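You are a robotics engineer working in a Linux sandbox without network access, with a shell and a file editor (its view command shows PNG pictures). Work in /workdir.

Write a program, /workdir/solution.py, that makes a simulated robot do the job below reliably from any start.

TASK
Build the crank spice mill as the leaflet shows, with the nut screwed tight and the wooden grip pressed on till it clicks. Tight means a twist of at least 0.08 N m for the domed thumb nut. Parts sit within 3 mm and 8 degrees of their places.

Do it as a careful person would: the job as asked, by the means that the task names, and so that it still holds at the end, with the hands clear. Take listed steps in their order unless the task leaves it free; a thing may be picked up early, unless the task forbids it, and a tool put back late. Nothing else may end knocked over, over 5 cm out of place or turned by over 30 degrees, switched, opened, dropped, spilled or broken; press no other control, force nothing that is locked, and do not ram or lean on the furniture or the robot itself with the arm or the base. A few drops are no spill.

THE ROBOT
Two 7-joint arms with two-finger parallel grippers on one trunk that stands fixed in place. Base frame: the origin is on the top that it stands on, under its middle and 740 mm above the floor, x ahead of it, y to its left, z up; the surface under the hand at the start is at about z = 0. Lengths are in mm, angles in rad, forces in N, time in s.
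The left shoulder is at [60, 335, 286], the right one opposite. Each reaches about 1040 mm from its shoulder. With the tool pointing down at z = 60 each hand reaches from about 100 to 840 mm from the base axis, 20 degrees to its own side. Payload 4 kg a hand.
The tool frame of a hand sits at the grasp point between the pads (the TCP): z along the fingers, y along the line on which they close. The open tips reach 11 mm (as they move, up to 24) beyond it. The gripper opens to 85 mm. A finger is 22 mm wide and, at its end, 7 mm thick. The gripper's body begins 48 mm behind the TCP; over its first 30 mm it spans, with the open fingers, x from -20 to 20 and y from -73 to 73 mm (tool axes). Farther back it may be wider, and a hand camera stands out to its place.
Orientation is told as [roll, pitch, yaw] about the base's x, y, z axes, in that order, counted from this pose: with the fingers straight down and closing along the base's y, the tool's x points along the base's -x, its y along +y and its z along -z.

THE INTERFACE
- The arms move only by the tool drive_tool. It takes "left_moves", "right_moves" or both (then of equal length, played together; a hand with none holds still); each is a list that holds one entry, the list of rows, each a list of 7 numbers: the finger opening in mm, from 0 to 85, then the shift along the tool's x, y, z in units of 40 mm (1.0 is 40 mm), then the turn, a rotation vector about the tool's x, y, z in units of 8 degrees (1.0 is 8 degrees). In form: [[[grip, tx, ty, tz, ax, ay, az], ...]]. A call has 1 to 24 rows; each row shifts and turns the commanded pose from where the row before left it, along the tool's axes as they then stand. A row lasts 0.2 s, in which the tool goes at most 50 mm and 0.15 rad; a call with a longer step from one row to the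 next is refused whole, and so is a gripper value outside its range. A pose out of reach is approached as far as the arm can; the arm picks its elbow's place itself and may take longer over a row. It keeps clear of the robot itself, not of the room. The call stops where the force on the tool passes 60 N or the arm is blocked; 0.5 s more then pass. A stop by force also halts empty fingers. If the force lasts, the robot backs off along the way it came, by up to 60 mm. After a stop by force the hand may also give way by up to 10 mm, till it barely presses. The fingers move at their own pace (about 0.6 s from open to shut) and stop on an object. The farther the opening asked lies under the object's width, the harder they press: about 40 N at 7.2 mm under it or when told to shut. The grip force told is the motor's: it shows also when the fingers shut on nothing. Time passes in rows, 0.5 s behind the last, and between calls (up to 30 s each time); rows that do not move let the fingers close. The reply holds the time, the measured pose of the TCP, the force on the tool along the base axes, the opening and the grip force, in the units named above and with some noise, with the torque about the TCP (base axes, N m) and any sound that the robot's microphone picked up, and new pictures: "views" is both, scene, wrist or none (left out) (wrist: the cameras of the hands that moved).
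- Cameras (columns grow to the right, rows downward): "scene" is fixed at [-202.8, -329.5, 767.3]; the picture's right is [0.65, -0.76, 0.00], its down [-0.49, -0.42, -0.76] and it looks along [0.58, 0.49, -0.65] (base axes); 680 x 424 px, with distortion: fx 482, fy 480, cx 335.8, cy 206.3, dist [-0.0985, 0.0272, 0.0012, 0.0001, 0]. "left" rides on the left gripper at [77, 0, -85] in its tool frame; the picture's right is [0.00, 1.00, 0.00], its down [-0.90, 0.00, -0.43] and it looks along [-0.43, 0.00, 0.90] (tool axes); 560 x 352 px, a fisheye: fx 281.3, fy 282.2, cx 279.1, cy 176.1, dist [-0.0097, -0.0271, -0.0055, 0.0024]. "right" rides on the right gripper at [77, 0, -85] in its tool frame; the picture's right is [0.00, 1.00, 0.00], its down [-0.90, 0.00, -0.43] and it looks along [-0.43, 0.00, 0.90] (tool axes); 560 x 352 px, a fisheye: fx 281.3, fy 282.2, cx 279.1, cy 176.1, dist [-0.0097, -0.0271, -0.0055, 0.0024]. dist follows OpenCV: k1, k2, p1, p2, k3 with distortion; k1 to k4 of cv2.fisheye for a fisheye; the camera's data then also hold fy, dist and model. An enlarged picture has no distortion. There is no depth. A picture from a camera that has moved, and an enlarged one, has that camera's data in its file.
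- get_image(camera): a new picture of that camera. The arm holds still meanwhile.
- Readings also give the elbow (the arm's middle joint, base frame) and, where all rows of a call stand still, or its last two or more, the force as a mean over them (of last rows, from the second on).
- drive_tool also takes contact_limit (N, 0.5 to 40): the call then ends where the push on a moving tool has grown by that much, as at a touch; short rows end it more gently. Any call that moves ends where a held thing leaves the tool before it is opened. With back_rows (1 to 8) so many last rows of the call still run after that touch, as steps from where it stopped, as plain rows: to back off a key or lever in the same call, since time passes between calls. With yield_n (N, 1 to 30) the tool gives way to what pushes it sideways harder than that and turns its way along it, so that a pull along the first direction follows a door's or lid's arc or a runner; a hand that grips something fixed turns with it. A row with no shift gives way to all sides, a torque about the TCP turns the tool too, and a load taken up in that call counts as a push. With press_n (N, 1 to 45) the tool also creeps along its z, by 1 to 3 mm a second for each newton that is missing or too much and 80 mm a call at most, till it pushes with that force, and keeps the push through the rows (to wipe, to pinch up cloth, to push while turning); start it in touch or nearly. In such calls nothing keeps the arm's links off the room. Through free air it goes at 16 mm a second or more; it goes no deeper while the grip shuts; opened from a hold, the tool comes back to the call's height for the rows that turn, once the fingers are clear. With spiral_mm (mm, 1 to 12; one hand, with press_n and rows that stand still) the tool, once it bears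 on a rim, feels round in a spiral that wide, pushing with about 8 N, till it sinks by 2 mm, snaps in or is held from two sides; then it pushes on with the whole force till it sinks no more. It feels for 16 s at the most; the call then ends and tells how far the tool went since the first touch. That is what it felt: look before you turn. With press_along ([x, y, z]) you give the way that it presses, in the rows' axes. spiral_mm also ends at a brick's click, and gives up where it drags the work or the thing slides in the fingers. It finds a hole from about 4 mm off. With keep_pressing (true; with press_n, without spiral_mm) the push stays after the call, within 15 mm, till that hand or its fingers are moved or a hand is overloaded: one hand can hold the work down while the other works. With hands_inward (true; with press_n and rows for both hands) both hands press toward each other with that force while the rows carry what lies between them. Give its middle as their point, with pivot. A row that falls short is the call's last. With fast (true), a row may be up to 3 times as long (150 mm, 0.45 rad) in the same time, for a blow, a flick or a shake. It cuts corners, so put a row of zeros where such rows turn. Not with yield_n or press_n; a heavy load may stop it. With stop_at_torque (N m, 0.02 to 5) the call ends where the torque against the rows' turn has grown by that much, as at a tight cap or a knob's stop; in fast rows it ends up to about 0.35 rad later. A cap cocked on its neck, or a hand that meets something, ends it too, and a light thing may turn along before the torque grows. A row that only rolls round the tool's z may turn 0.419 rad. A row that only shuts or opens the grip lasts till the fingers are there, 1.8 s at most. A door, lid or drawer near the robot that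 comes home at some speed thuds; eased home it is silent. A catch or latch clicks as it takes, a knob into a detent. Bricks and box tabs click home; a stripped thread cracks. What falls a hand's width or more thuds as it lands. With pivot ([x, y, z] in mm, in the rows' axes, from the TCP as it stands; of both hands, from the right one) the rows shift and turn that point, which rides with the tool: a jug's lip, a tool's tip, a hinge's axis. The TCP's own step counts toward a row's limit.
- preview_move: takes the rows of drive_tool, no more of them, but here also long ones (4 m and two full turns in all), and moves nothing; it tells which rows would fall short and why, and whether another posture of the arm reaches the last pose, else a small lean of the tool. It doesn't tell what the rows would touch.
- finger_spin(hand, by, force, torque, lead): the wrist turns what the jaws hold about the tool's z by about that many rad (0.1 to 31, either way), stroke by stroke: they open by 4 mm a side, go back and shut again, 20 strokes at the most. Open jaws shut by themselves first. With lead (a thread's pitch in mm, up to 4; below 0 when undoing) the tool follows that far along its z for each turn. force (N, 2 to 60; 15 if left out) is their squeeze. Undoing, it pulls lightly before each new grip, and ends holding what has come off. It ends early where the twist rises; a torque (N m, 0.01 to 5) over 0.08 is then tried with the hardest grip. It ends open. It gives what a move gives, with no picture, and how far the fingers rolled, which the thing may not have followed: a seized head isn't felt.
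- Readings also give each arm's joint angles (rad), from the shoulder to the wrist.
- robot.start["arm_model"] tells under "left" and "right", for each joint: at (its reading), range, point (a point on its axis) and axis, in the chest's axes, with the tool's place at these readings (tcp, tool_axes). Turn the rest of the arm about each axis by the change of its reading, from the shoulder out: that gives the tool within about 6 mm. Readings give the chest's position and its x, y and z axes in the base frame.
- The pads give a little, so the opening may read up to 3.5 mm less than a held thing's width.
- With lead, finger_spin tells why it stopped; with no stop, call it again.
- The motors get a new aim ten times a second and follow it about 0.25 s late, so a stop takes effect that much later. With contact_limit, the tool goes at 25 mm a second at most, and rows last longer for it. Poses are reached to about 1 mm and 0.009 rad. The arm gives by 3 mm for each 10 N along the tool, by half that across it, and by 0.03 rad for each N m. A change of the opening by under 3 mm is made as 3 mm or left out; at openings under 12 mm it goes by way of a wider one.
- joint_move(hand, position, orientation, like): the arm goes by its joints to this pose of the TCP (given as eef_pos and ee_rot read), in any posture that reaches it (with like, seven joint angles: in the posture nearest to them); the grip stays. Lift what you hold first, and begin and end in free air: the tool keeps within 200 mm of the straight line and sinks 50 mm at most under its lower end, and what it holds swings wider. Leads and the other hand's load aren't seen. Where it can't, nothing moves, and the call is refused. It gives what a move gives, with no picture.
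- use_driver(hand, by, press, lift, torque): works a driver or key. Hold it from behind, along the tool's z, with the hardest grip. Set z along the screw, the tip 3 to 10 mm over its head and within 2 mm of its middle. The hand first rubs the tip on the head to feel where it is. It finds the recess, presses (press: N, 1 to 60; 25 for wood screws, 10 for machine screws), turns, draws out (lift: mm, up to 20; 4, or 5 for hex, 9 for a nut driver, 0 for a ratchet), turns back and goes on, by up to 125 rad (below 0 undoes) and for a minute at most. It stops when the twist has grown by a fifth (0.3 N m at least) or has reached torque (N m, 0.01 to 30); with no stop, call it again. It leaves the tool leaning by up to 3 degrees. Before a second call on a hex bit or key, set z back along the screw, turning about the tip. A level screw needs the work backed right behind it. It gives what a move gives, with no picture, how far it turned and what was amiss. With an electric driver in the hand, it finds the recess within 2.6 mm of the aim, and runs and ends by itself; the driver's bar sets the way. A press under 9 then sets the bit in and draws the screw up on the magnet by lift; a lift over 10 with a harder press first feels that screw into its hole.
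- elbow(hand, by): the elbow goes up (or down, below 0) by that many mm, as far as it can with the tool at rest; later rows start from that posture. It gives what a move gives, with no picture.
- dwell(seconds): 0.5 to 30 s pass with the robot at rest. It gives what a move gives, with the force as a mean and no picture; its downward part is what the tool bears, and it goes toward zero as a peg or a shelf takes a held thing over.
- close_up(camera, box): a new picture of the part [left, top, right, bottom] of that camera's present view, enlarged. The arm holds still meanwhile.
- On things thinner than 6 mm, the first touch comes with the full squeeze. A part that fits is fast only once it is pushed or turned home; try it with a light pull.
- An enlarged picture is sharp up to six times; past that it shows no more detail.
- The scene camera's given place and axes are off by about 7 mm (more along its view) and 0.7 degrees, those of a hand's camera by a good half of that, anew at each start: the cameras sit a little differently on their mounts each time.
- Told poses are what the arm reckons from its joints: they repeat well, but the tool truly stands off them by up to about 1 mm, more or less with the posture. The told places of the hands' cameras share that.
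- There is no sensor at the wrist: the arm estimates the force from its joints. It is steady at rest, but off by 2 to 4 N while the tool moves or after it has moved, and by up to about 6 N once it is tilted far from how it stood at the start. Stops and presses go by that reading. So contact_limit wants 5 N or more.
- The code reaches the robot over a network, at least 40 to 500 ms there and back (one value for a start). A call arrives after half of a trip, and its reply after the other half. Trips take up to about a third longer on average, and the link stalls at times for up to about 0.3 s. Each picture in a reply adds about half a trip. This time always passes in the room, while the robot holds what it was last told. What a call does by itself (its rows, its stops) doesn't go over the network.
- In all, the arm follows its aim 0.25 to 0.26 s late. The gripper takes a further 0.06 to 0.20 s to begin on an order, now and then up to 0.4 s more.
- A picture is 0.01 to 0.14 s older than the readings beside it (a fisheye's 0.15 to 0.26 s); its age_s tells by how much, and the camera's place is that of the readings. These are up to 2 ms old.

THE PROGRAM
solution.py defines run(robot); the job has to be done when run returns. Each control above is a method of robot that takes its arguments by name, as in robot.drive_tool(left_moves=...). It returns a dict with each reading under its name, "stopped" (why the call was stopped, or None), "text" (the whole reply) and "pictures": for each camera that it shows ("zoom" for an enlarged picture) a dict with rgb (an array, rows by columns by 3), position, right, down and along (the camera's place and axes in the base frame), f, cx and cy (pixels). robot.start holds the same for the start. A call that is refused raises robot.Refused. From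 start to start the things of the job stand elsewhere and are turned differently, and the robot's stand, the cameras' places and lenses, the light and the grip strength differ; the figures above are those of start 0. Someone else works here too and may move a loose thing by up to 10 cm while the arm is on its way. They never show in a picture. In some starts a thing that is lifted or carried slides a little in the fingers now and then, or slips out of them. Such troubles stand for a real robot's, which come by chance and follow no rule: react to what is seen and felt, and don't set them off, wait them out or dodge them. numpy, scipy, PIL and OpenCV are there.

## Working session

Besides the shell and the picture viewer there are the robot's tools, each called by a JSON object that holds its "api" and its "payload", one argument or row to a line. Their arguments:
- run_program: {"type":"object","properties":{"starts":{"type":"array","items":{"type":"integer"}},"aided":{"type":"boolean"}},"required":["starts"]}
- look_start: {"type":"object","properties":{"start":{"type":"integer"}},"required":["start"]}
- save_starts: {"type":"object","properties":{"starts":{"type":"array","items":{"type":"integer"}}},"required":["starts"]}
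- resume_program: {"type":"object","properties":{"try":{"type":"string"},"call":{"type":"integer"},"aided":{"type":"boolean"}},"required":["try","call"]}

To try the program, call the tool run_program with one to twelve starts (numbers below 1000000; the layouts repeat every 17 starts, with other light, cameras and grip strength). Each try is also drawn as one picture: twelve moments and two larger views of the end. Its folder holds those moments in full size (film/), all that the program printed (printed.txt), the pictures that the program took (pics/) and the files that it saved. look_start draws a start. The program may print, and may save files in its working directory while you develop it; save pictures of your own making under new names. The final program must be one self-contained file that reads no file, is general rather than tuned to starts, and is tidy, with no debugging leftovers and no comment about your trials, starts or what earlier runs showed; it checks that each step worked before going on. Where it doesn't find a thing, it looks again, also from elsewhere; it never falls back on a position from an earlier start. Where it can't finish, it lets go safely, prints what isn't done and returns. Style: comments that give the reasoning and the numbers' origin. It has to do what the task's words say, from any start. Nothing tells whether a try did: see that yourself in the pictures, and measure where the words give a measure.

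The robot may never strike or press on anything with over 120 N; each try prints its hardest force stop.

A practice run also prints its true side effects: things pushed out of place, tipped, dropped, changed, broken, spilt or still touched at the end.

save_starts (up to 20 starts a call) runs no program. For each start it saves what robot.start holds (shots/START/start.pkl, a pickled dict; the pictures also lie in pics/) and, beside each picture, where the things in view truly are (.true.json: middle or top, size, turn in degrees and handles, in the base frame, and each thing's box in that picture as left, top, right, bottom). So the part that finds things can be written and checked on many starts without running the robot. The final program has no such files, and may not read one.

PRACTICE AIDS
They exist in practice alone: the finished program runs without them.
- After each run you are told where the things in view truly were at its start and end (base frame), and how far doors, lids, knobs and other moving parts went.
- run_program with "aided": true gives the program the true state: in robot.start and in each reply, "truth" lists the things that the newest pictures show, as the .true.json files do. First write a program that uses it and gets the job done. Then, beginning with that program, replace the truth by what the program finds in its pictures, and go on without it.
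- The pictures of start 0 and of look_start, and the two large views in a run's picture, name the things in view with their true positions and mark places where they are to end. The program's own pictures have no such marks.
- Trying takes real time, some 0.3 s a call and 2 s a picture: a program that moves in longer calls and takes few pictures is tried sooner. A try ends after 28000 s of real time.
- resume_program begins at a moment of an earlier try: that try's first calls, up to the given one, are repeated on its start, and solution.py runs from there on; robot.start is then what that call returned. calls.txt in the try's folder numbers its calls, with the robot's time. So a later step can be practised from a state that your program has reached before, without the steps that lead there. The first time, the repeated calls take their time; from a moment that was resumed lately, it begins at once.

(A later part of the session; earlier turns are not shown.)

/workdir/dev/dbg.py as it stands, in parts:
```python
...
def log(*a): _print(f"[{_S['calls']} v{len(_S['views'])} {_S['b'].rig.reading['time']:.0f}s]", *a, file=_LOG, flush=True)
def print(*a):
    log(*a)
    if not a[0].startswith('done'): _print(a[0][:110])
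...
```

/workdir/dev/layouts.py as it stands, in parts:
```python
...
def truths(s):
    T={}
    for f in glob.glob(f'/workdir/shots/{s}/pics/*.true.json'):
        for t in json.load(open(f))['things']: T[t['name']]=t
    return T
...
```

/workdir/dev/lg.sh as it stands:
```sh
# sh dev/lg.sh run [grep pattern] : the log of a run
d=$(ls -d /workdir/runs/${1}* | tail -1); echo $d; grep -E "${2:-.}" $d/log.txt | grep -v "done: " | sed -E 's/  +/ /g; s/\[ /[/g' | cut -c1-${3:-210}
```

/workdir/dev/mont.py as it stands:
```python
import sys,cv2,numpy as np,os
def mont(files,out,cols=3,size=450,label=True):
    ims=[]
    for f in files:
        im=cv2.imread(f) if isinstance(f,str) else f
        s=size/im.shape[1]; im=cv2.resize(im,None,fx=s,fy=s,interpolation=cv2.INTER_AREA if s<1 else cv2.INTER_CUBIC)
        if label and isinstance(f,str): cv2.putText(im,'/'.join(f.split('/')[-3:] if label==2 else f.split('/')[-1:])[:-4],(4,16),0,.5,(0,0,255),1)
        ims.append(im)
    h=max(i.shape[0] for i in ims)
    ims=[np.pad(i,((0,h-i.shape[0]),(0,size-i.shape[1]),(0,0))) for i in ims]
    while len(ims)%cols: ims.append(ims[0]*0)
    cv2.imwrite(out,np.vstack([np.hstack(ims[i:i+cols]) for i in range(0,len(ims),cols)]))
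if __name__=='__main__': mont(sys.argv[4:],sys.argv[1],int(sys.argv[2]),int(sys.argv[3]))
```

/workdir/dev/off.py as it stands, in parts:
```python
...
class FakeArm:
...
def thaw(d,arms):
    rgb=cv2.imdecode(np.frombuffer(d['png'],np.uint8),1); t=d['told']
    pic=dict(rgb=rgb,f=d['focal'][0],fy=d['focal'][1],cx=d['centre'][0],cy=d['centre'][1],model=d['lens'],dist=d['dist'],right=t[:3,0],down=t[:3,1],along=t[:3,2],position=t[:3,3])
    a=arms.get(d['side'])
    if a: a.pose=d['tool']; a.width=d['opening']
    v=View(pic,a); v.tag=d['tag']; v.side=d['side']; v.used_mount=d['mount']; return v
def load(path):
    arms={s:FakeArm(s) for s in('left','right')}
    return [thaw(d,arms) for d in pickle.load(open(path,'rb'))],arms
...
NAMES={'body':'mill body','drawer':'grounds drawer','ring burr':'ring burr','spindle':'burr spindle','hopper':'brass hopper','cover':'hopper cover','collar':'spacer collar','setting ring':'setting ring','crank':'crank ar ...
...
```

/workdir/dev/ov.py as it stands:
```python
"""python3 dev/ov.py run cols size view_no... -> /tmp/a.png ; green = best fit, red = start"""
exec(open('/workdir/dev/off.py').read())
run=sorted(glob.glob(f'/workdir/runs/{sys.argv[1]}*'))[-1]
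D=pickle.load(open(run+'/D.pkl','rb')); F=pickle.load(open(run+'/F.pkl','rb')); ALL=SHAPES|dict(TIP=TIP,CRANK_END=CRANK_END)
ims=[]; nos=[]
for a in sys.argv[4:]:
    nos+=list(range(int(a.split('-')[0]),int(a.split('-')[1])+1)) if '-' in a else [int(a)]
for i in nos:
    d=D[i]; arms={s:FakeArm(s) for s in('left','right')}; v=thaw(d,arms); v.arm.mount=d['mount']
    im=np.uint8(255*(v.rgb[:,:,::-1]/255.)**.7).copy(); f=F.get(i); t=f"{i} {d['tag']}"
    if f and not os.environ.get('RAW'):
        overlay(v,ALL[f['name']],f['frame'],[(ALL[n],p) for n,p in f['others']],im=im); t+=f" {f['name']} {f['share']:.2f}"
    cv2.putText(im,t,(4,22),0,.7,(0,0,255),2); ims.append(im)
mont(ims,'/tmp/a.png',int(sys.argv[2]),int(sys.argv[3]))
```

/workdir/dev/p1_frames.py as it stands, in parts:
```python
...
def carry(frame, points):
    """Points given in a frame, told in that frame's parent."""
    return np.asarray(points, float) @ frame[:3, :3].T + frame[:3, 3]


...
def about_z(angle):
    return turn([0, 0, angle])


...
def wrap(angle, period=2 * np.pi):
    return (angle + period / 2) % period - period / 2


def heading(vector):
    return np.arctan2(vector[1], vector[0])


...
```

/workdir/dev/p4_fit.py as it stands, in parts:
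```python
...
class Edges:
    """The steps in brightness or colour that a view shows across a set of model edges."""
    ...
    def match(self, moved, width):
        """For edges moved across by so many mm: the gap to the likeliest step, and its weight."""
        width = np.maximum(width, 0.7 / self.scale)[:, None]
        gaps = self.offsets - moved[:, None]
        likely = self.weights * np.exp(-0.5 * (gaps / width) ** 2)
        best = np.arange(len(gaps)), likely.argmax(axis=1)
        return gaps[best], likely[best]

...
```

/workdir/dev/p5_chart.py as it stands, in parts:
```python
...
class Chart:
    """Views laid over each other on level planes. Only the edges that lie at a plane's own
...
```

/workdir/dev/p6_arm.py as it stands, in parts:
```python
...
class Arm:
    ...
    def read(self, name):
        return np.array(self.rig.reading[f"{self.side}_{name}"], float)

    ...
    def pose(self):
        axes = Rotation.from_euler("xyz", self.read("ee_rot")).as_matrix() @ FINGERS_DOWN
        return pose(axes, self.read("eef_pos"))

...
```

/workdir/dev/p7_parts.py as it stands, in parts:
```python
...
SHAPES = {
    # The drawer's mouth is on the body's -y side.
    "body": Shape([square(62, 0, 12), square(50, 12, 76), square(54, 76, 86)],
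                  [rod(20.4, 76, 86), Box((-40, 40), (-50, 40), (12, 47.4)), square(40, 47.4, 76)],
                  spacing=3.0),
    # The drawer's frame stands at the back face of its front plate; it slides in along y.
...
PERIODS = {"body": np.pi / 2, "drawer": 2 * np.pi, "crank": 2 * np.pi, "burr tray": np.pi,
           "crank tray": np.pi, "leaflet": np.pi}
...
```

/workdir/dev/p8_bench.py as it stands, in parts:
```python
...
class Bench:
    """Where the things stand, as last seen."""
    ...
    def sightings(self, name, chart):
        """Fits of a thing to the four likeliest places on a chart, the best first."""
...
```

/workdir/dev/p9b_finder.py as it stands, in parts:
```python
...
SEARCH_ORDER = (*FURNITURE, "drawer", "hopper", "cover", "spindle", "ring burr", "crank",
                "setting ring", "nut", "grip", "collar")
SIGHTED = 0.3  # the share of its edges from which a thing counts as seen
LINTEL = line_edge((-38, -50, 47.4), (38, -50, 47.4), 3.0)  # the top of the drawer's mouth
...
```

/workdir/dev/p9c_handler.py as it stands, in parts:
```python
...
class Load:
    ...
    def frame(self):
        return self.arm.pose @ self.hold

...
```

View /workdir/runs/027_start5/film.png

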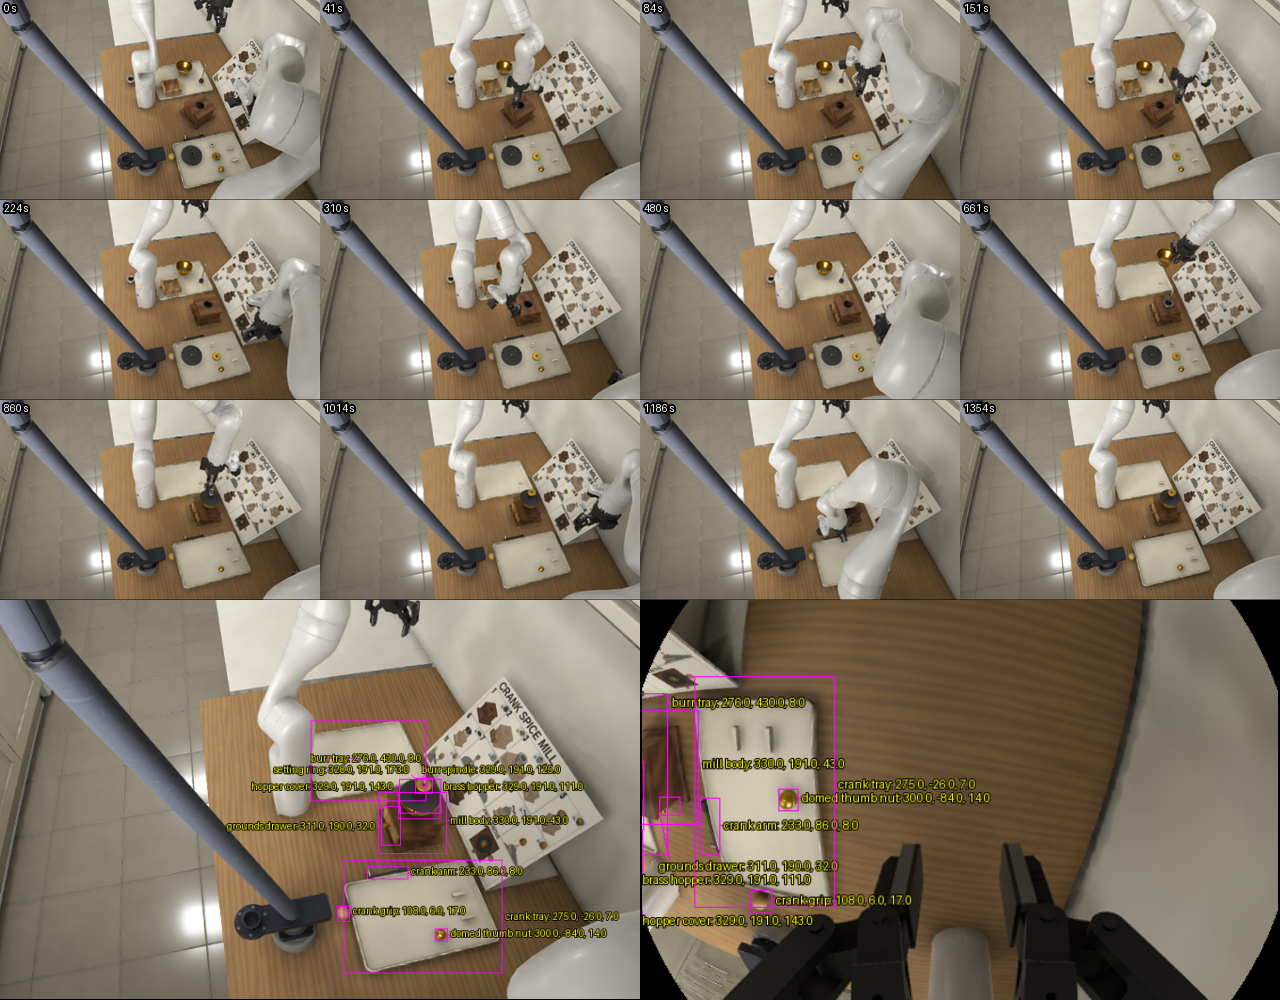

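```bash
cd /workdir; python3 - <<'EOF'
import re,glob,numpy as np,collections
np.set_printoptions(precision=1,suppress=True)
st=collections.defaultdict(list)
for f in sorted(glob.glob('runs/027*/log.txt')):
    for l in open(f):
        m=re.search(r'\] (check|held) ([a-z ]+?) (w |\d).*TRUE d\[([^\]]*)\] yaw (\S+) tilt (\d+)',l)
        if m:
            d=np.array(m[4].split(),float); st[m[1],m[2]].append(d)
            if m[1]=='check' and ('SLID' in l or np.abs(d).max()>1.8): print(f[14:-8],re.sub(' +',' ',l.strip())[:150])
for k,v in sorted(st.items()): v=np.array(v); print(k,len(v),'mean',v.mean(0),'sd',v.std(0),'max',np.abs(v).max(0))
EOF
grep -h "is not where\|slipped\|HEARD" runs/027*/log.txt | cut -c1-100
```

```text
1 [472 v104 849s] check nut 0.66 SLID [ 0. 0.2 -6.2][-0.2 0.4 0. ] TRUE d[1. 0.2 1.2] yaw 60 tilt 0
12 [152 v52 337s] check drawer 0.37 SLID [-0.4 -3.6 -3. ][-4.4 -0.1 0.3] TRUE d[ 0. -0.3 -11.3] yaw -89 tilt 0
12 [286 v79 631s] check ring burr 0.66 SLID [ 0.2 0.4 -0.6][-0.2 -0.6 0. ] TRUE d[0.8 0.7 0.3] yaw -90 tilt 1
12 [325 v86 690s] check spindle 0.49 SLID [ 0.5 -0.1 -3.4][ 0.1 -0.2 -0.3] TRUE d[ 0. 0.5 -0.8] yaw -15 tilt 0
2 [238 v64 454s] check hopper 0.65 SLID [-1.5 1.5 -1.2][1.2 1.2 0. ] TRUE d[-0.5 0. 0.5] yaw 180 tilt 2
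3 [254 v69 479s] check hopper 0.67 SLID [-0.1 -0.5 0.8][-0.7 0.3 0.2] TRUE d[-0.6 0.1 -0.4] yaw 117 tilt 1
3 [363 v87 650s] check setting ring 0.73 SLID [ 0.1 0.1 -4.7][0.1 0.1 0. ] TRUE d[ 0.5 -0.2 0.4] yaw -105 tilt 0
3 [516 v110 1104s] check grip 0.56 SLID [-1.6 0.3 5.5][0.6 2. 0. ] TRUE d[ 0.3 -1. 0.5] yaw 149 tilt 5
5 [169 v56 352s] check drawer 0.42 SLID [-0.4 -0. 0.8][-0.3 0.7 -0.2] TRUE d[ 0.1 0.4 -6. ] yaw -179 tilt 3
5 [198 v61 400s] check drawer 0.59 SLID [ 0.3 -0.1 0.6][ 1. -0.5 -0.2] TRUE d[ 0.6 0.2 -1.5] yaw -89 tilt 0
5 [279 v74 558s] check ring burr 0.69 SLID [ 0.2 -2.4 -0.1][-7.3 -1.1 -0.1] TRUE d[-1.6 1.4 -0.3] yaw -105 tilt 7
6 [258 v70 544s] check hopper 0.68 SLID [ 1.4 1.1 -1.1][ 0.9 -1. 0. ] TRUE d[-0.4 -0.9 0.5] yaw -89 tilt 1
6 [415 v95 841s] check crank 0.66 SLID [-0.4 0.5 -2. ][ 1. 0.3 -0.7] TRUE d[ 0.7 0.1 -0.1] yaw 83 tilt 1
6 [458 v103 918s] check nut 0.7 SLID [-0. -0.1 0.5][-5. -0.5 0. ] TRUE d[-1. -1. -1.] yaw -152 tilt 0
('check', 'collar') 7 mean [ 0.3 -0.   0.1] sd [0.3 0.3 0.5] max [0.9 0.6 0.9]
('check', 'cover') 7 mean [-0.   0.1  0.2] sd [0.3 0.3 0.6] max [0.5 0.5 1.2]
('check', 'crank') 4 mean [ 0.2  0.1 -0. ] sd [0.3 0.4 0.3] max [0.7 0.5 0.5]
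('check', 'drawer') 13 mean [-0.3 -0.1 -1.4] sd [0.6 0.4 3.3] max [ 1.4  1.  11.3]
('check', 'grip') 4 mean [ 0.5 -0.4  0.6] sd [0.3 0.5 0.3] max [1. 1. 1.]
('check', 'hopper') 8 mean [-0.3 -0.1  0.2] sd [0.4 0.4 0.3] max [1.1 0.9 0.5]
('check', 'nut') 4 mean [0.2 0.1 0.1] sd [1.1 0.7 1.1] max [1.5 1.  1.2]
('check', 'ring burr') 9 mean [-0.1  0.7 -0.1] sd [0.9 0.5 0.2] max [1.6 1.4 0.4]
('check', 'setting ring') 7 mean [ 0.4  0.2 -0. ] sd [0.3 0.6 0.4] max [0.8 1.2 0.7]
('check', 'spindle') 8 mean [ 0.3  0.1 -0.4] sd [0.6 0.5 0.4] max [1.5 1.  0.8]
('held', 'body') 10 mean [-0.1  0.1  0.2] sd [0.6 0.7 0.4] max [1.5 1.2 0.9]
('held', 'collar') 7 mean [ 0.4 -0.6 -0.1] sd [0.6 0.5 0.4] max [1.2 1.2 1. ]
('held', 'cover') 7 mean [-0.   0.1  0.1] sd [0.5 0.5 0.7] max [0.7 0.8 1.1]
('held', 'crank') 4 mean [-0.1  0.2 -0.1] sd [0.5 0.6 0.4] max [0.6 1.1 0.6]
('held', 'drawer') 13 mean [-0.1 -0.3  0.3] sd [0.7 0.6 0.3] max [1.4 1.5 0.7]
('held', 'grip') 4 mean [0.1 0.  0.4] sd [0.7 0.1 0.3] max [1.1 0.1 0.7]
('held', 'hopper') 8 mean [-0.3 -0.3  0.2] sd [0.6 0.5 0.3] max [0.8 0.9 0.8]
('held', 'nut') 8 mean [0.1 0.2 0.3] sd [0.8 0.8 0.7] max [1.6 1.3 1.4]
('held', 'ring burr') 8 mean [-0.1  0.1  0. ] sd [0.5 1.1 0.2] max [0.8 2.4 0.4]
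('held', 'setting ring') 7 mean [ 0.4 -0.2 -0.2] sd [0.5 0.3 0.3] max [0.9 0.7 0.8]
('held', 'spindle') 8 mean [ 0.   0.  -0.4] sd [0.4 0.4 0.2] max [0.7 0.7 0.6]
[567 v113 1209s] HEARD ['heard: snap']
[558 v113 1237s] HEARD ['heard: snap']
[169 v54 370s] the body is not where it was
[189 v61 417s] the drawer is not where it was
[538 v111 1150s] HEARD ['heard: snap']
[546 v112 1291s] HEARD ['heard: snap']
```

```bash
cd /workdir; sh dev/lg.sh 027_start12 . 200 | sed -n '17,60p' | cut -c1-190; sh dev/lg.sh 027_start11 . 230 | sed -n '25,42p'
```

```text
[65 v32 126s] mount left [-1.3 -0.2 -3.6][0.1 -0.4 -0. ]
[65 v32 126s] mount right [-5.2 1.8 5.5][-0.2 -0.1 -0.5]
[65 v32 126s] STEP 1 real 258s
[71 v34 165s] inspect left body True [0.71 0.51] [330.1 255. 0. ][0. 0. 19.1] TRUE d[-0.1 -0. 0. ] yaw 19 tilt 0
[74 v35 172s] mouth False [330.1 255. 0. ][0. 0. -70.9]
[77 v36 184s] mouth False [330.1 255. 0. ][0. 0. -160.9]
[81 v37 195s] mouth True [330.1 255. 0. ][0. 0. 19.1]
[81 v37 195s] site [330. 255. 0.][0. 0. -90.] []
[81 v37 195s] grasp body left cost 0.0 [363.8 266.7 89. ][180. 0. 109.1] open 54 strain 0.01
[95 v39 219s] held body w 33.2 [0.52] [328.4 252.9 0.4][0. 0.6 18.6] J [-0.4 0.4 -0.3 2.3 0.3 0.5 1.8] TRUE d[-0.1 1. -0.8] yaw 19 tilt 0
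[97 v39 227s] release body [330.4 256.8 0. ][-0.1 -0.3 -89.5]
[104 v41 238s] inspect left body True [0.61 0.46] [330.1 257.1 0. ][0. 0. -88.8] TRUE d[-0.1 -0.1 0. ] yaw -89 tilt 0
[106 v42 243s] mouth True [330.1 257.1 0. ][0. 0. -88.8]
[106 v42 243s] site [330.1 257.1 0. ][0. 0. -88.8] []
[106 v42 243s] STEP 2 real 358s
[111 v44 254s] inspect left drawer True [0.65 0.56] [206. 420.2 4. ][0. 0. -84.7] TRUE d[-21.8 -2. 0.6] yaw -85 tilt 0
[111 v44 254s] grasp drawer left cost 0.45 [249. 424.2 29. ][180. 25.8 5.3] open 85.0 strain 0.0
[127 v46 276s] held drawer w 78.1 [0.59] [205.7 420.2 4.2][0.1 0.1 -84.5] J [0.3 0.7 -0. 2.2 -0.1 0.7 -0.1] TRUE d[-0.7 -0.1 0.3] yaw -84 tilt 0
[130 v47 292s] check drawer 0.5 TRUE d[0.3 0.3 -0. ] yaw -149 tilt 0
[132 v47 297s] lower True [135.7 222.6 0.4][-0.1 -0.2 -149.5] F [0.2 0.5 0.5]
[132 v47 297s] release drawer [135.7 222.6 0.4][-0.1 -0.2 -149.5]
[142 v49 319s] inspect right drawer True [0.65 0.64] [136.2 223.1 0. ][0. 0. -149.4] TRUE d[-11.6 18.4 0.6] yaw -149 tilt 0
[142 v49 319s] grasp drawer right cost 0.0 [143.4 211.1 21.5][180. 0. -59.4] open 85.0 strain 0.51
[149 v51 330s] held drawer w 78.1 [0.58] [136.6 223.2 -0. ][0.2 0.2 -149.5] J [1.5 0.9 0.2 1.5 -0.2 0.8 -2.3] TRUE d[-0.8 -0.4 0.7] yaw -149 tilt 0
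[152 v52 337s] check drawer 0.37 SLID [-0.4 -3.6 -3. ][-4.4 -0.1 0.3] TRUE d[0. -0.3 -11.3] yaw -89 tilt 0
[160 v52 350s] lower False [237.4 254.5 12.6][-0. 0. -88.8] F [-0.4 0.4 3.1]
[160 v52 350s] release drawer [237.4 254.5 12.6][-0. 0. -88.8]
[169 v54 370s] inspect left body False [0.12 0.09] [330.2 256.5 0. ][0. 0. -89.2] TRUE d[55.8 1.5 -0. ] yaw -89 tilt 0
[169 v54 370s] the body is not where it was
[169 v54 370s] seek body
[177 v58 385s] inspect left body True [0.59 0.5 ] [386.1 257.1 0. ][0. 0. 1.] TRUE d[-0.1 0.9 0. ] yaw -89 tilt 0
[181 v59 395s] trouble: the drawer doesn't show in the body
[181 v59 395s] at sight_drawer < slide_drawer_in < attempt [('left', '[305.3 254.4 144.2][179.9 0.1 -156.5]', 85.2), ('right', '[400.4 -221.3 249.7][179.9 -0.1 17.7]', 85.2)]
[189 v61 417s] inspect right drawer False [0.26 0.36] [376.4 257.3 0. ][0. 0. 91.8] TRUE d[-79.4 -2.3 0.6] yaw -89 tilt 0
[189 v61 417s] the drawer is not where it was
[189 v61 417s] seek drawer
[200 v65 443s] inspect left drawer True [0.58 0.49] [237.3 253.5 0. ][0. 0. -88.9] TRUE d[-26.3 -0.6 0.6] yaw -89 tilt 0
[200 v65 443s] grasp drawer right cost 0.0 [251.3 253.8 21.5][180. 0. 1.1] open 85.0 strain 0.0
[213 v67 468s] held drawer w 78.1 [0.51] [237.5 254. 0.6][-0.2 0.3 -89.2] J [1.2 1. -0.1 1.2 0.1 1. -1.3] TRUE d[-0.5 -0.4 0.5] yaw -89 tilt 0
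[216 v68 472s] check drawer 0.48 TRUE d[-0.5 0.2 -0. ] yaw -89 tilt 0
[224 v68 486s] lower False [293.2 256.5 12.4][0.1 0.4 -89.1] F [1. -0.3 1.5]
[224 v68 486s] release drawer [293.2 256.5 12.4][0.1 0.4 -89.1]
[233 v70 504s] inspect left body True [0.58 0.52] [385.9 257.4 0. ][0. 0. -89.] TRUE d[0.1 0.6 0. ] yaw -89 tilt 0
[237 v71 515s] drawer 49.576159355219886 [0.39] [286.4 255.4 12. ][0. 0. -88.7] TRUE d[4.6 -0.1 -0.4] yaw -89 tilt 7
[93 v39 186s] held body w 33.3 [0.56] [372.3 91.9 0.1][0.1 -0.8 78.9] J [-1.1 0.5 -0.5 2.1 0.4 0.6 1.7] TRUE d[-0.4 0.8 0.9] yaw 79 tilt 0
[95 v39 196s] release body [371.4 91.4 -0.5][0.5 -0.1 -89.4]
[102 v41 207s] inspect left body True [0.55 0.5 ] [371.2 91.2 0. ][0. 0. -89.8] TRUE d[-0.2 -0.2 -0. ] yaw -90 tilt 0
[106 v42 216s] mouth True [371.2 91.2 0. ][0. 0. -89.8]
[106 v42 216s] site [371.2 91.2 0. ][0. 0. -89.8] []
[106 v42 216s] STEP 2 real 358s
[114 v44 237s] inspect right drawer True [0.57 0.6 ] [166.7 285.3 4. ][0. 0. -97.1] TRUE d[-21.1 3.1 0.6] yaw -97 tilt 0
[114 v44 237s] grasp drawer right cost 0.0 [180.6 283.5 25.5][180. 0. -7.1] open 85.0 strain 0.0
[114 v44 237s] trouble: the right hand has no free way
[114 v44 237s] at cross < travel < grasp < pick < fetch < enter_drawer < slide_drawer_in < attempt [('left', '[397.5 566.7 249.6][180. -0.1 35.2]', 84.8), ('right', '[230. 280.7 143.9][180. 0.1 -7.3]', 85.1)]
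[119 v46 245s] inspect right drawer True [0.57 0.58] [166.4 285.3 4. ][0. 0. -97.2] TRUE d[-20.9 3. 0.6] yaw -97 tilt 0
[119 v46 245s] grasp drawer right cost 0.0 [180.3 283.6 25.5][180. 0. -7.2] open 85.0 strain 0.0
[119 v46 245s] trouble: the right hand has no free way
[119 v46 245s] at cross < travel < grasp < pick < fetch < enter_drawer < slide_drawer_in < attempt [('left', '[397.5 566.7 249.6][180. -0.1 35.2]', 84.8), ('right', '[229.6 279.9 144. ][180. 0.1 -7.3]', 85.1)]
[124 v48 253s] inspect right drawer True [0.57 0.6 ] [166.6 285.5 4. ][0. 0. -97.2] TRUE d[-21. 2.9 0.6] yaw -97 tilt 0
[124 v48 253s] grasp drawer right cost 0.0 [180.5 283.7 25.5][180. 0. -7.2] open 85.0 strain 0.0
[124 v48 253s] trouble: the right hand has no free way
[124 v48 253s] at cross < travel < grasp < pick < fetch < enter_drawer < slide_drawer_in < attempt [('left', '[397.6 566.6 249.7][180. -0.1 35.2]', 84.8), ('right', '[229.3 279.4 143.7][180. 0.1 -7.3]', 85.1)]
```

```bash
cd /workdir; for s in 5 7 9 3; do grep -A1 -h "trouble: the .* hand fell" runs/027_start$s/log.txt | grep ' at ' | sed -E 's/  +/ /g' | head -3 | cut -c1-260; done; head -4 runs/027_start5/calls.txt; python3 - <<'EOF'
import pickle,numpy as np
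np.set_printoptions(precision=2,suppress=True,linewidth=200)
for s in range(17):
    d=pickle.load(open(f'/workdir/shots/{s}/start.pkl','rb'))
    print(s,*[f"{np.round(d[k+'_eef_pos'])} {np.array(d[k+'_joint angles'])}" for k in('left','right')])
EOF
sh dev/lg.sh 027_start3 . 170 | awk '/STEP 11/,0' | head -30 | grep -v SHORT
```

```text
[3 v0 9s] at arrived < swing < leave_start < survey < attempt [('left', '[401.4 523.3 372.1][-163.8 6.4 -37.7]', 85.2), ('right', '[375. 25.1 249.8][-180. -0.1 -179.9]', 85.2)]
[676 v155 1347s] at arrived < go < cross < travel < grasp < pick < fetch < put_on < stack < attempt [('left', '[404.1 671.7 250.6][-179.8 -0.1 44.8]', 85.2), ('right', '[253.1 74.4 129.8][-179.5 8.5 62.2]', 32.8)]
[188 v56 366s] at arrived < go < cross < travel < look < inspect < locate < pick < fetch < put_on < stack < attempt [('left', '[399.2 570.7 249.5][180. -0.2 35. ]', 85.1), ('right', '[221.8 334.6 221.3][-179.9 0.2 -7.4]', 85.1)]
[190 v56 371s] at arrived < go < cross < travel < look < inspect < locate < pick < fetch < put_on < stack < attempt [('left', '[399.2 570.7 249.5][180. -0.2 35. ]', 85.1), ('right', '[221. 334.6 230.7][179.8 -0.2 -7.4]', 85.1)]
[192 v56 376s] at arrived < go < cross < travel < look < inspect < locate < pick < fetch < put_on < stack < attempt [('left', '[399.1 570.7 249.5][180. -0.2 35. ]', 85.1), ('right', '[220.9 334.7 214.5][-179.9 0.1 -7.6]', 85.1)]
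[268 v71 545s] at arrived < go < cross < travel < look < inspect < locate < pick < fetch < put_on < stack < attempt [('left', '[ 214.8 -292.7 240.9][180. 0. -14.8]', 85.3), ('right', '[ 396.4 -564.8 249.8][180. -0.1 -34.7]', 18.5)]
[269 v71 547s] at arrived < go < cross < travel < look < inspect < locate < pick < fetch < put_on < stack < attempt [('left', '[ 213.1 -293.2 240.5][180. 0. -14.9]', 85.3), ('right', '[ 396.4 -564.8 249.9][180. -0.1 -34.7]', 18.5)]
[270 v71 548s] at arrived < go < cross < travel < look < inspect < locate < pick < fetch < put_on < stack < attempt [('left', '[ 213.2 -293.1 240.6][180. 0. -14.9]', 85.3), ('right', '[ 396.4 -564.8 249.8][180. -0.1 -34.7]', 18.5)]
[486 v105 1055s] at arrived < go < cross < travel < look < inspect < locate < pick < fetch < put_on < press_grip_on < attempt [('left', '[ 211.5 -287.7 95. ][-179.7 -0.2 -89.6]', 85.1), ('right', '[ 396.9 -614.5 249.3][180. 0.2 -40.4]', 85.1)]
[510 v109 1094s] at arrived < go < cross < travel < put_on < press_grip_on < attempt [('left', '[ 207.4 -341.2 85.4][180. -0.1 -0. ]', 27.5), ('right', '[ 396.8 -614.5 249.4][180. 0.2 -40.4]', 85.1)]
[512 v109 1098s] at arrived < go < cross < travel < put_on < press_grip_on < attempt [('left', '[ 334.6 -178. 86. ][179.8 -0.1 -24.2]', 27.3), ('right', '[ 396.9 -614.5 249.4][180. 0.2 -40.4]', 85.1)]
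1 2.9 s drive_tool
2 3.9 s drive_tool
3 9.1 s joint_move
4 11.5 s drive_tool
0 [438. 479. 355.] [ 0.02  0.23  0.52  1.46 -0.12  1.48 -2.64] [376.  16. 329.] [0.83 0.38 0.   1.31 0.   1.45 2.31]
1 [460.  12. 380.] [ 0.47  0.52 -0.41  0.97  0.2   1.69  2.34] [ 374. -268.  347.] [ 2.08 -0.53  1.27  1.74  0.51  1.58  2.29]
2 [459. -25. 380.] [ 0.74  0.56  0.04  0.86 -0.02  1.72  2.43] [ 416. -350.  295.] [ 2.04 -0.72  1.35  1.78  0.71  1.55  2.38]
3 [459.  21. 380.] [ 0.57  0.48 -0.16  1.    0.07  1.67  2.43] [ 528. -434.  278.] [ 0.36  0.55  0.98  1.43 -0.46  1.41 -2.52]
4 [350. 298. 380.] [ 1.87 -0.5   1.12  1.7   0.45  1.67  2.39] [372. -57. 327.] [ 0.56  0.26 -0.2   1.49  0.05  1.39  2.37]
5 [371. 396. 376.] [ 1.68 -0.53  1.23  1.65  0.5   1.67  2.7 ] [375.  25. 250.] [ 0.81  0.44 -0.04  1.48  0.02  1.22  2.29]
6 [460.  20. 380.] [ 0.46  0.51 -0.4   0.99  0.19  1.68  2.35] [ 434. -389.  339.] [ 0.83  0.33  1.36  1.6  -0.33  1.47 -2.59]
7 [441. 318. 280.] [-0.88  0.64 -1.51  1.69  0.65  1.44  2.43] [368. -76. 369.] [ 0.47  0.22 -0.28  1.42  0.06  1.51  2.4 ]
8 [457. 441. 348.] [ 0.52  0.37  1.16  1.48 -0.34  1.52 -2.51] [376.  21. 341.] [0.83 0.39 0.   1.26 0.   1.49 2.31]
9 [460. -10. 380.] [ 0.61  0.54 -0.2   0.9   0.1   1.71  2.37] [ 438. -401.  358.] [ 0.63  0.24  1.07  1.53 -0.21  1.49 -2.7 ]
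10 [460. -20. 380.] [ 0.62  0.56 -0.2   0.87  0.11  1.72  2.36] [ 425. -421.  290.] [ 0.77  0.46  1.49  1.74 -0.46  1.39 -2.35]
11 [434. 328. 282.] [-0.93  0.64 -1.54  1.71  0.65  1.44  2.44] [370. -66. 380.] [ 0.48  0.24 -0.29  1.36  0.07  1.55  2.37]
12 [371. 506. 355.] [-0.01  0.11  0.58  1.61 -0.06  1.45 -2.55] [376.  25. 330.] [ 0.9   0.39  0.09  1.29 -0.04  1.46  2.33]
13 [456.  62. 377.] [ 0.39  0.42 -0.36  1.12  0.15  1.62  2.44] [ 485. -486.  296.] [ 0.18  0.42  0.81  1.47 -0.31  1.38 -2.5 ]
14 [459. -23. 380.] [ 0.62  0.57 -0.22  0.86  0.12  1.72  2.35] [ 386. -382.  318.] [ 1.88 -0.74  1.21  1.79  0.69  1.65  2.42]
15 [456. 430. 372.] [ 0.36  0.27  0.84  1.41 -0.2   1.55 -2.68] [375. -36. 373.] [ 0.69  0.28 -0.08  1.31  0.02  1.55  2.37]
16 [375.  30. 353.] [ 0.79  0.29  0.04  1.36 -0.01  1.49  2.39] [ 451. -436.  289.] [ 0.45  0.34  0.99  1.65 -0.29  1.31 -2.55]
[481 v105 1038s] STEP 11 real 1631s
[486 v105 1055s] trouble: the left hand fell 6 mm and 0.01 rad short (out of reach)
[486 v105 1055s] at arrived < go < cross < travel < look < inspect < locate < pick < fetch < put_on < press_grip_on < attempt [('left', '[211.5 -287.7 95. ][-179.7 -0.2 -
[493 v107 1070s] inspect left grip True [0.47 0.4 ] [207. -342. 0.][0. 0. 0.] TRUE d[-0.1 -0. 0.5] yaw -165 tilt 0
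[493 v107 1070s] grasp grip left cost 0.0 [207. -342. 33.2][180. 0. -0.] open 42.8 strain 0.36
[508 v109 1091s] held grip w 27.5 [0.53] [207.9 -341.1 0.2][-0.2 -1.6 0. ] J [-1.3 1.2 0.2 0.7 -0.2 1.2 1.4] TRUE d[-0.6 0. 0.3] yaw -165 tilt 0
[510 v109 1094s] trouble: the left hand fell 261 mm and 0.42 rad short (out of reach)
[510 v109 1094s] at arrived < go < cross < travel < put_on < press_grip_on < attempt [('left', '[207.4 -341.2 85.4][180. -0.1 -0. ]', 27.5), ('right', '[396.8 -614.5 249.
[512 v109 1098s] trouble: the left hand fell 164 mm and 0.00 rad short (out of reach)
[512 v109 1098s] at arrived < go < cross < travel < put_on < press_grip_on < attempt [('left', '[334.6 -178. 86. ][179.8 -0.1 -24.2]', 27.3), ('right', '[396.9 -614.5 249
[516 v110 1104s] check grip 0.56 SLID [-1.6 0.3 5.5][0.6 2. 0. ] TRUE d[0.3 -1. 0.5] yaw 149 tilt 5
[517 v111 1104s] entry [0.55] [440.6 -129.4 179.5][-0. 3.1 78.3] TRUE d[0.1 0.6 -0.4] yaw 79 tilt 3
[524 v111 1116s] lower False [457.5 -52.7 184.3][0.2 -0.1 -45. ] F [0.2 -0.4 1.5]
[524 v111 1116s] release grip [457.5 -52.7 184.3][0.2 -0.1 -45. ]
[538 v111 1150s] HEARD ['heard: snap']
[538 v111 1150s] pliers 39.2 [0.9 -0.4 -4.4] [458.2 -43.5 196.9][-90.3 -0.5 169.4]
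[542 v111 1158s] STEP 12 real 1757s
[549 v113 1176s] crank [0.49 0.48] [441.6 -130.3 179. ][-2.3 6.1 77.2] TRUE d[0.1 0.7 0.2] yaw 78 tilt 6 TRUE d[-0.3 2.2 1. ] yaw -154 tilt 1 TRUE d[0.2 0.3 -3.1] yaw 145
[549 v113 1176s] grasp nut right cost 0.0 [442.3 -131.2 212.5][180. 0. 110.8] open 38.3 strain 0.0
[555 v115 1185s] held nut w 24.0 [0.7] [440.9 -130.3 187. ][-0.8 -0.2 -0.1] J [0.3 0.4 -0.3 1.7 0.1 1.1 1.3] TRUE d[0. 1.2 1.2] yaw -154 tilt 1
[561 v115 1197s] release nut [442.2 -130.9 186.7][0.2 0.1 -167. ]
[568 v117 1209s] crank [0.45 0.6 ] [441.9 -132. 175.8][5.9 5.5 -89.2] TRUE d[1.7 0.4 3. ] yaw -89 tilt 5 TRUE d[-0.2 -0.1 0.3] yaw 39 tilt 0 TRUE d[4. 0.6 0.4] yaw -22 ti
[568 v117 1209s] STEP 13 real 1837s
[568 v117 1209s] STEP 14 real 1837s
[570 v117 1215s] the mill is built
```

```bash
cd /workdir; OMP_NUM_THREADS=1 RAW=1 python3 dev/ov.py 027_start5 4 380 34 35 36 137 138 139 58 59; cat dev/off.py | head -60; cat /tmp/t6.py
```

```text
"""offline helpers"""
import sys,pickle,os,time,glob,json,types
sys.path.insert(0,'/workdir/dev')
from mont import mont
for _f in sorted(glob.glob('/workdir/dev/p[0-9]*_*.py')): exec(compile(open(_f).read(),_f,'exec'))
np.set_printoptions(suppress=True,precision=2,linewidth=200)
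class FakeArm:
    def __init__(s,side): s.side=side; s.mount=NOMINAL_MOUNT.copy()
def thaw(d,arms):
    rgb=cv2.imdecode(np.frombuffer(d['png'],np.uint8),1); t=d['told']
    pic=dict(rgb=rgb,f=d['focal'][0],fy=d['focal'][1],cx=d['centre'][0],cy=d['centre'][1],model=d['lens'],dist=d['dist'],right=t[:3,0],down=t[:3,1],along=t[:3,2],position=t[:3,3])
    a=arms.get(d['side'])
    if a: a.pose=d['tool']; a.width=d['opening']
    v=View(pic,a); v.tag=d['tag']; v.side=d['side']; v.used_mount=d['mount']; return v
def load(path):
    arms={s:FakeArm(s) for s in('left','right')}
    return [thaw(d,arms) for d in pickle.load(open(path,'rb'))],arms
def overlay(v,shape,frame,others=(),gamma=.7,im=None,col=(0,255,0)):
    if im is None: im=np.uint8(255*(v.rgb[:,:,::-1]/255.)**gamma).copy()
    p,d=visible_edges(shape,frame,v,others)
    for q in v.project(p): cv2.circle(im,tuple(np.int32(q*16)),14,col,-1,cv2.LINE_AA,4)
    return im
def section(v,frame,rr,zz,s=12,gamma=.7,step=5):
    """picture warped onto the plane through the frame's z axis that faces the camera (or a given heading)"""
    e=carry(inverse(frame),v.camera[:3,3]); side=level(heading(e)+np.pi/2)
    return plane(v,frame,np.zeros(3),side,UP,(-rr,rr),zz,s,gamma,step)
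def plane(v,frame,o,a,b,ar,br,s=12,gamma=.7,step=5):
    A,B=np.meshgrid(np.arange(ar[0],ar[1],1/s),np.arange(br[1],br[0],-1/s))
    im=sample(v.rgb,v.project(carry(frame,np.array(o)+A[...,None]*np.array(a)+B[...,None]*np.array(b))))[:,:,::-1]
    im=np.uint8(255*(im/255.)**gamma).copy()
    for x in range(int(np.ceil(ar[0]/step)*step),int(ar[1]),step):
        c=int(round((x-ar[0])*s)); im[::3,c]=(0,255,0) if x%(2*step) else (255,255,0)
        if x%(2*step)==0: cv2.putText(im,str(x),(c+2,12),0,.42,(0,0,255),1)
    for y in range(int(np.ceil(br[0]/step)*step),int(br[1]),step):
        r=min(im.shape[0]-1,int(round((br[1]-y)*s))); im[r,::3]=(0,255,0) if y%(2*step) else (255,255,0)
        if y%(2*step)==0: cv2.putText(im,str(y),(2,r-2),0,.42,(0,0,255),1)
    return im
def hcat(ims):
    h=max(i.shape[0] for i in ims); return np.hstack([np.pad(i,((0,h-i.shape[0]),(0,4),(0,0))) for i in ims])
def vcat(ims):
    w=max(i.shape[1] for i in ims); return np.vstack([np.pad(i,((0,4),(0,w-i.shape[1]),(0,0))) for i in ims])
def desc(F): return f"{F[:3,3]} {np.degrees(Rotation.from_matrix(F[:3,:3]).as_euler('xyz'))}"
def load2(run):
    V,arms=load(sorted(glob.glob(f'/workdir/runs/{run}*'))[-1]+'/D.pkl')
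    for v in V:
        if v.arm: v.arm.mount=v.used_mount
    return V,arms
NAMES={'body':'mill body','drawer':'grounds drawer','ring burr':'ring burr','spindle':'burr spindle','hopper':'brass hopper','cover':'hopper cover','collar':'spacer collar','setting ring':'setting ring','crank':'crank arm','nut':'domed thumb nut','grip':'crank grip','burr tray':'burr tray','crank tray':'crank tray','leaflet':'leaflet'}
def true_frame(name,t):
    R=about_z(np.radians(t['yaw'])); sh=SHAPES[name]
    return pose(R,np.array(t['centre'])-R@sh.middle)
def survey_data(s):
    d=glob.glob(f'/workdir/runs/0[12]*_start{s}')[0]; V,arms=load(d+'/D.pkl'); T=pickle.load(open(d+'/T.pkl','rb'))
    from layouts import truths
    T={**{k:v for k,v in truths(s%17).items()},**T}
    return V,arms,{n:T[k] for n,k in NAMES.items()}
def calibrated(s):
    V,arms,T=survey_data(s); M=pickle.load(open('/workdir/dev/M.pkl','rb'))[s]
    for k,a in arms.items(): a.mount=M[k]
    return V,arms,T
exec(open('/workdir/dev/off.py').read())
for s in map(int,sys.argv[1:]):
    V,arms,T=calibrated(s); t0=time.time(); by=T['body']['centre'][1]
    ch=Chart([v for v in V if v.tag=='survey' or v.tag=='start' and v.arm],(-50,by-440),(590,by+480))
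    out=[]; B=Bench(); B.places['body']=true_frame('body',T['body'])
    for n in ['burr tray','crank tray','drawer','hopper','cover','spindle','ring burr','crank','setting ring','nut','grip','collar']:
        sh=SHAPES[n]; t1=time.time()
        G=B.sightings(n,ch)
        d=[np.linalg.norm((carry(g.frame,sh.middle)-T[n]['centre'])[:2]) for g in G]
        if not G: out.append(n+' NONE'); continue
        dy=np.degrees(wrap(heading(G[0].frame[:3,0])-np.radians(T[n]['yaw']),PERIODS[n])) if n in PERIODS else 0
        bad=[G[k].share for k in range(len(G)) if d[k]>sh.reach*.5+5]
        out.append(f"{n[:7]} {G[0].share:.2f}/{max(bad+[0]):.2f}"+(f" OFF {d[0]:.0f} {dy:.0f}" if d[0]>3 or abs(dy)>4 else '')+(f" tilt {np.degrees(angle_between(G[0].frame[:3,2],UP)):.0f}/{T[n]['tilt']} {time.time()-t1:.0f}s" if n=='crank' else ''))
        B.places[n]=G[0].frame
    print(s,f'{time.time()-t0:.0f}s',' | '.join(out),flush=True)
```

View /tmp/a.png

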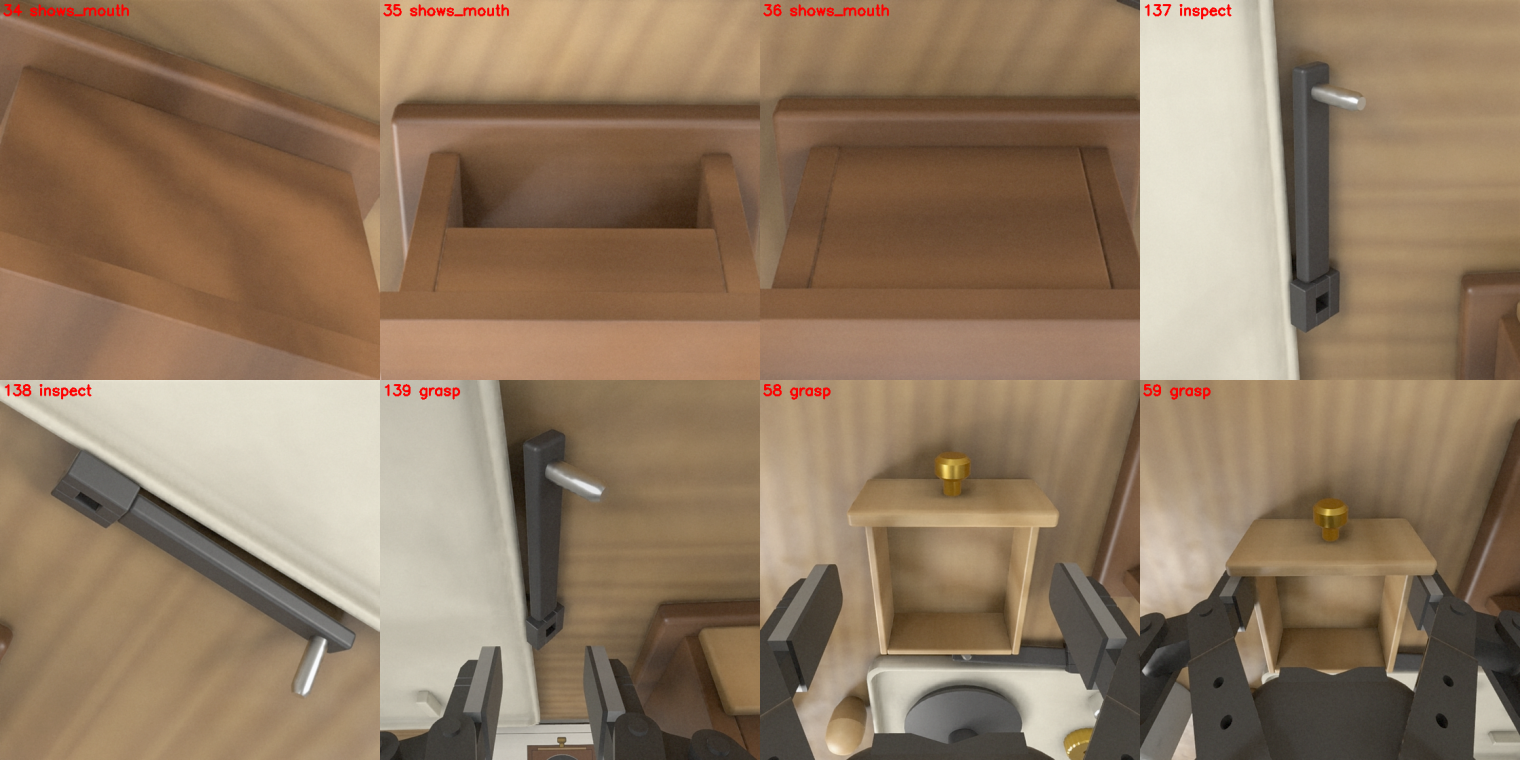

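```bash
cd /workdir; cat > /tmp/m1.py <<'EOF'
exec(open('/workdir/dev/off.py').read())
import re
for d in sorted(glob.glob('/workdir/runs/027*')):
    D=pickle.load(open(d+'/D.pkl','rb')); out=[]
    for l in open(d+'/log.txt'):
        m=re.search(r' v(\d+) .*mouth (\w+) \[([^\]]*)\]\[([^\]]*)\]',l)
        if not m: continue
        r=D[int(m[1])-1]; arms={s:FakeArm(s) for s in('left','right')}; v=thaw(r,arms); v.arm.mount=r['mount']
        F=pose(about_z(np.radians(float(m[4].split()[2]))),np.array(m[3].split(),float))
        e=Edges(v,carry(F,LINTEL[:,:3]),LINTEL[:,3:]@F[:3,:3].T,4.0)
        a=np.mean(e.match(np.zeros(len(LINTEL)),1.0)[1]); offs=np.arange(-2,2.1,.25)
        b=[np.mean(e.match(np.full(len(LINTEL),o),0.4)[1]) for o in offs]
        out.append(f"{m[2][0]} {a:.2f}/{max(b):.2f}@{offs[np.argmax(b)]}")
    print(d[-7:],' | '.join(out))
EOF
OMP_NUM_THREADS=1 python3 /tmp/m1.py
cat > /tmp/t7.py <<'EOF'
exec(open('/workdir/dev/off.py').read())
from layouts import truths
def data(d):
    s=int(d.split('start')[-1]); D=pickle.load(open(d+'/D.pkl','rb')); arms={k:FakeArm(k) for k in('left','right')}
    st=pickle.load(open(d+'/state1.pkl','rb'))
    V=[thaw(r,arms) for r in D[:32] if r['lens']]
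    for k,a in arms.items(): a.mount=st['arms'][k]['mount']
    T=truths(s%17); return s,V,{n:T[k] for n,k in NAMES.items() if k in T},st['places']['body']
if __name__=='__main__':
  for d in sorted(glob.glob(f'/workdir/runs/{sys.argv[1]}*'))[int(sys.argv[2])::2]:
    s,V,T,body=data(d); by=body[1,3]; t0=time.time()
    ch=Chart(V,(-50,by-440),(720,by+480)); out=[]; B=Bench(); B.places['body']=body
    for n in SEARCH_ORDER:
        sh=SHAPES[n]; G=B.sightings(n,ch)
        if not G: out.append(n+' NONE'); continue
        dd=[np.linalg.norm((carry(g.frame,sh.middle)-T[n]['centre'])[:2]) if n!='leaflet' else abs(g.frame[1,3]-T[n]['centre'][1]) for g in G]
        dy=np.degrees(wrap(heading(G[0].frame[:3,0])-np.radians(T[n]['yaw']),PERIODS[n])) if n in PERIODS else 0
        bad=max([G[k].share for k in range(len(G)) if dd[k]>min(30,sh.reach*.5+5)]+[0])
        if dd[0]>3.5 or abs(dy)>4 or bad>G[0].share-.12 or G[0].share<.38 or n in('crank',): out.append(f"{n[:7]} {G[0].share:.2f}/{bad:.2f}"+(f" OFF {dd[0]:.0f} {dy:.0f}" if dd[0]>3.5 or abs(dy)>4 else ''))
        if G[0].share>SIGHTED: B.places[n]=G[0].frame
    print(s,f'{time.time()-t0:.0f}s',' | '.join(out),flush=True)
EOF
(OMP_NUM_THREADS=1 python3 /tmp/t7.py 027 0 > /tmp/o0 & OMP_NUM_THREADS=1 python3 /tmp/t7.py 027 1 > /tmp/o1; wait); cat /tmp/o0 /tmp/o1
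```

```text
_start1 F 0.35/0.30@-1.25 | F 0.33/0.37@-2.0 | T 0.94/0.97@0.25 | T 0.87/0.99@0.5
start10 F 0.29/0.22@-1.5 | F 0.31/0.26@-0.25 | T 0.98/0.96@0.0 | T 0.97/0.97@0.25
start11 F 0.30/0.23@-1.5 | F 0.29/0.23@-0.5 | F 0.24/0.20@0.75 | T 0.85/0.95@0.5
start12 F 0.12/0.10@-1.75 | F 0.10/0.11@-0.75 | T 0.95/0.98@0.25 | T 0.89/0.88@-0.25
_start2 T 0.87/0.98@0.5
_start3 T 0.92/0.94@-0.25 | T 0.81/0.93@0.5
_start4 
_start5 F 0.30/0.25@1.75 | F 0.53/0.97@1.75 | F 0.32/0.31@-2.0 | F 0.26/0.26@2.0 | F 0.27/0.20@0.5 | T 0.89/0.99@0.5 | T 0.83/0.96@0.5
_start6 F 0.37/0.27@-1.5 | T 0.79/0.90@0.5 | T 0.68/0.91@1.0
_start7 T 0.65/0.92@1.0 | T 0.87/0.89@0.5
_start8 
_start9 F 0.28/0.20@-1.25 | T 0.70/0.92@0.75 | T 0.86/0.96@0.5
1 24s burr tr 0.50/0.46 | leaflet 0.54/0.39 OFF 8 0 | crank 0.59/0.28 | collar 0.44/0.38
11 24s burr tr 0.46/0.25 OFF 5 -0 | hopper 0.36/0.24 | crank 0.54/0.27
2 23s burr tr 0.47/0.39 OFF 4 -0 | leaflet 0.50/0.54 | hopper 0.36/0.26 | crank 0.57/0.29 | collar 0.44/0.54
4 25s burr tr 0.43/0.32 | leaflet 0.58/0.58 OFF 127 -0 | hopper 0.33/0.23 | crank 0.58/0.30 | grip 0.38/0.28 | collar 0.50/0.39
6 23s leaflet 0.48/0.37 OFF 5 -0 | crank 0.51/0.29 | collar 0.40/0.33
8 25s leaflet 0.23/0.23 OFF 116 90 | crank 0.54/0.21
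10 24s burr tr 0.42/0.38 | hopper 0.31/0.27 | crank 0.56/0.26
12 22s hopper 0.33/0.22 | crank 0.58/0.36
3 23s burr tr 0.41/0.40 | hopper 0.33/0.22 | crank 0.60/0.25 | grip 0.33/0.21
5 23s leaflet 0.61/0.38 OFF 14 -1 | hopper 0.36/0.00 | crank 0.30/0.30 OFF 193 92
7 24s crank 0.56/0.27
9 26s leaflet 0.52/0.45 OFF 4 0 | hopper 0.35/0.23 | crank 0.54/0.26 | collar 0.52/0.46
```

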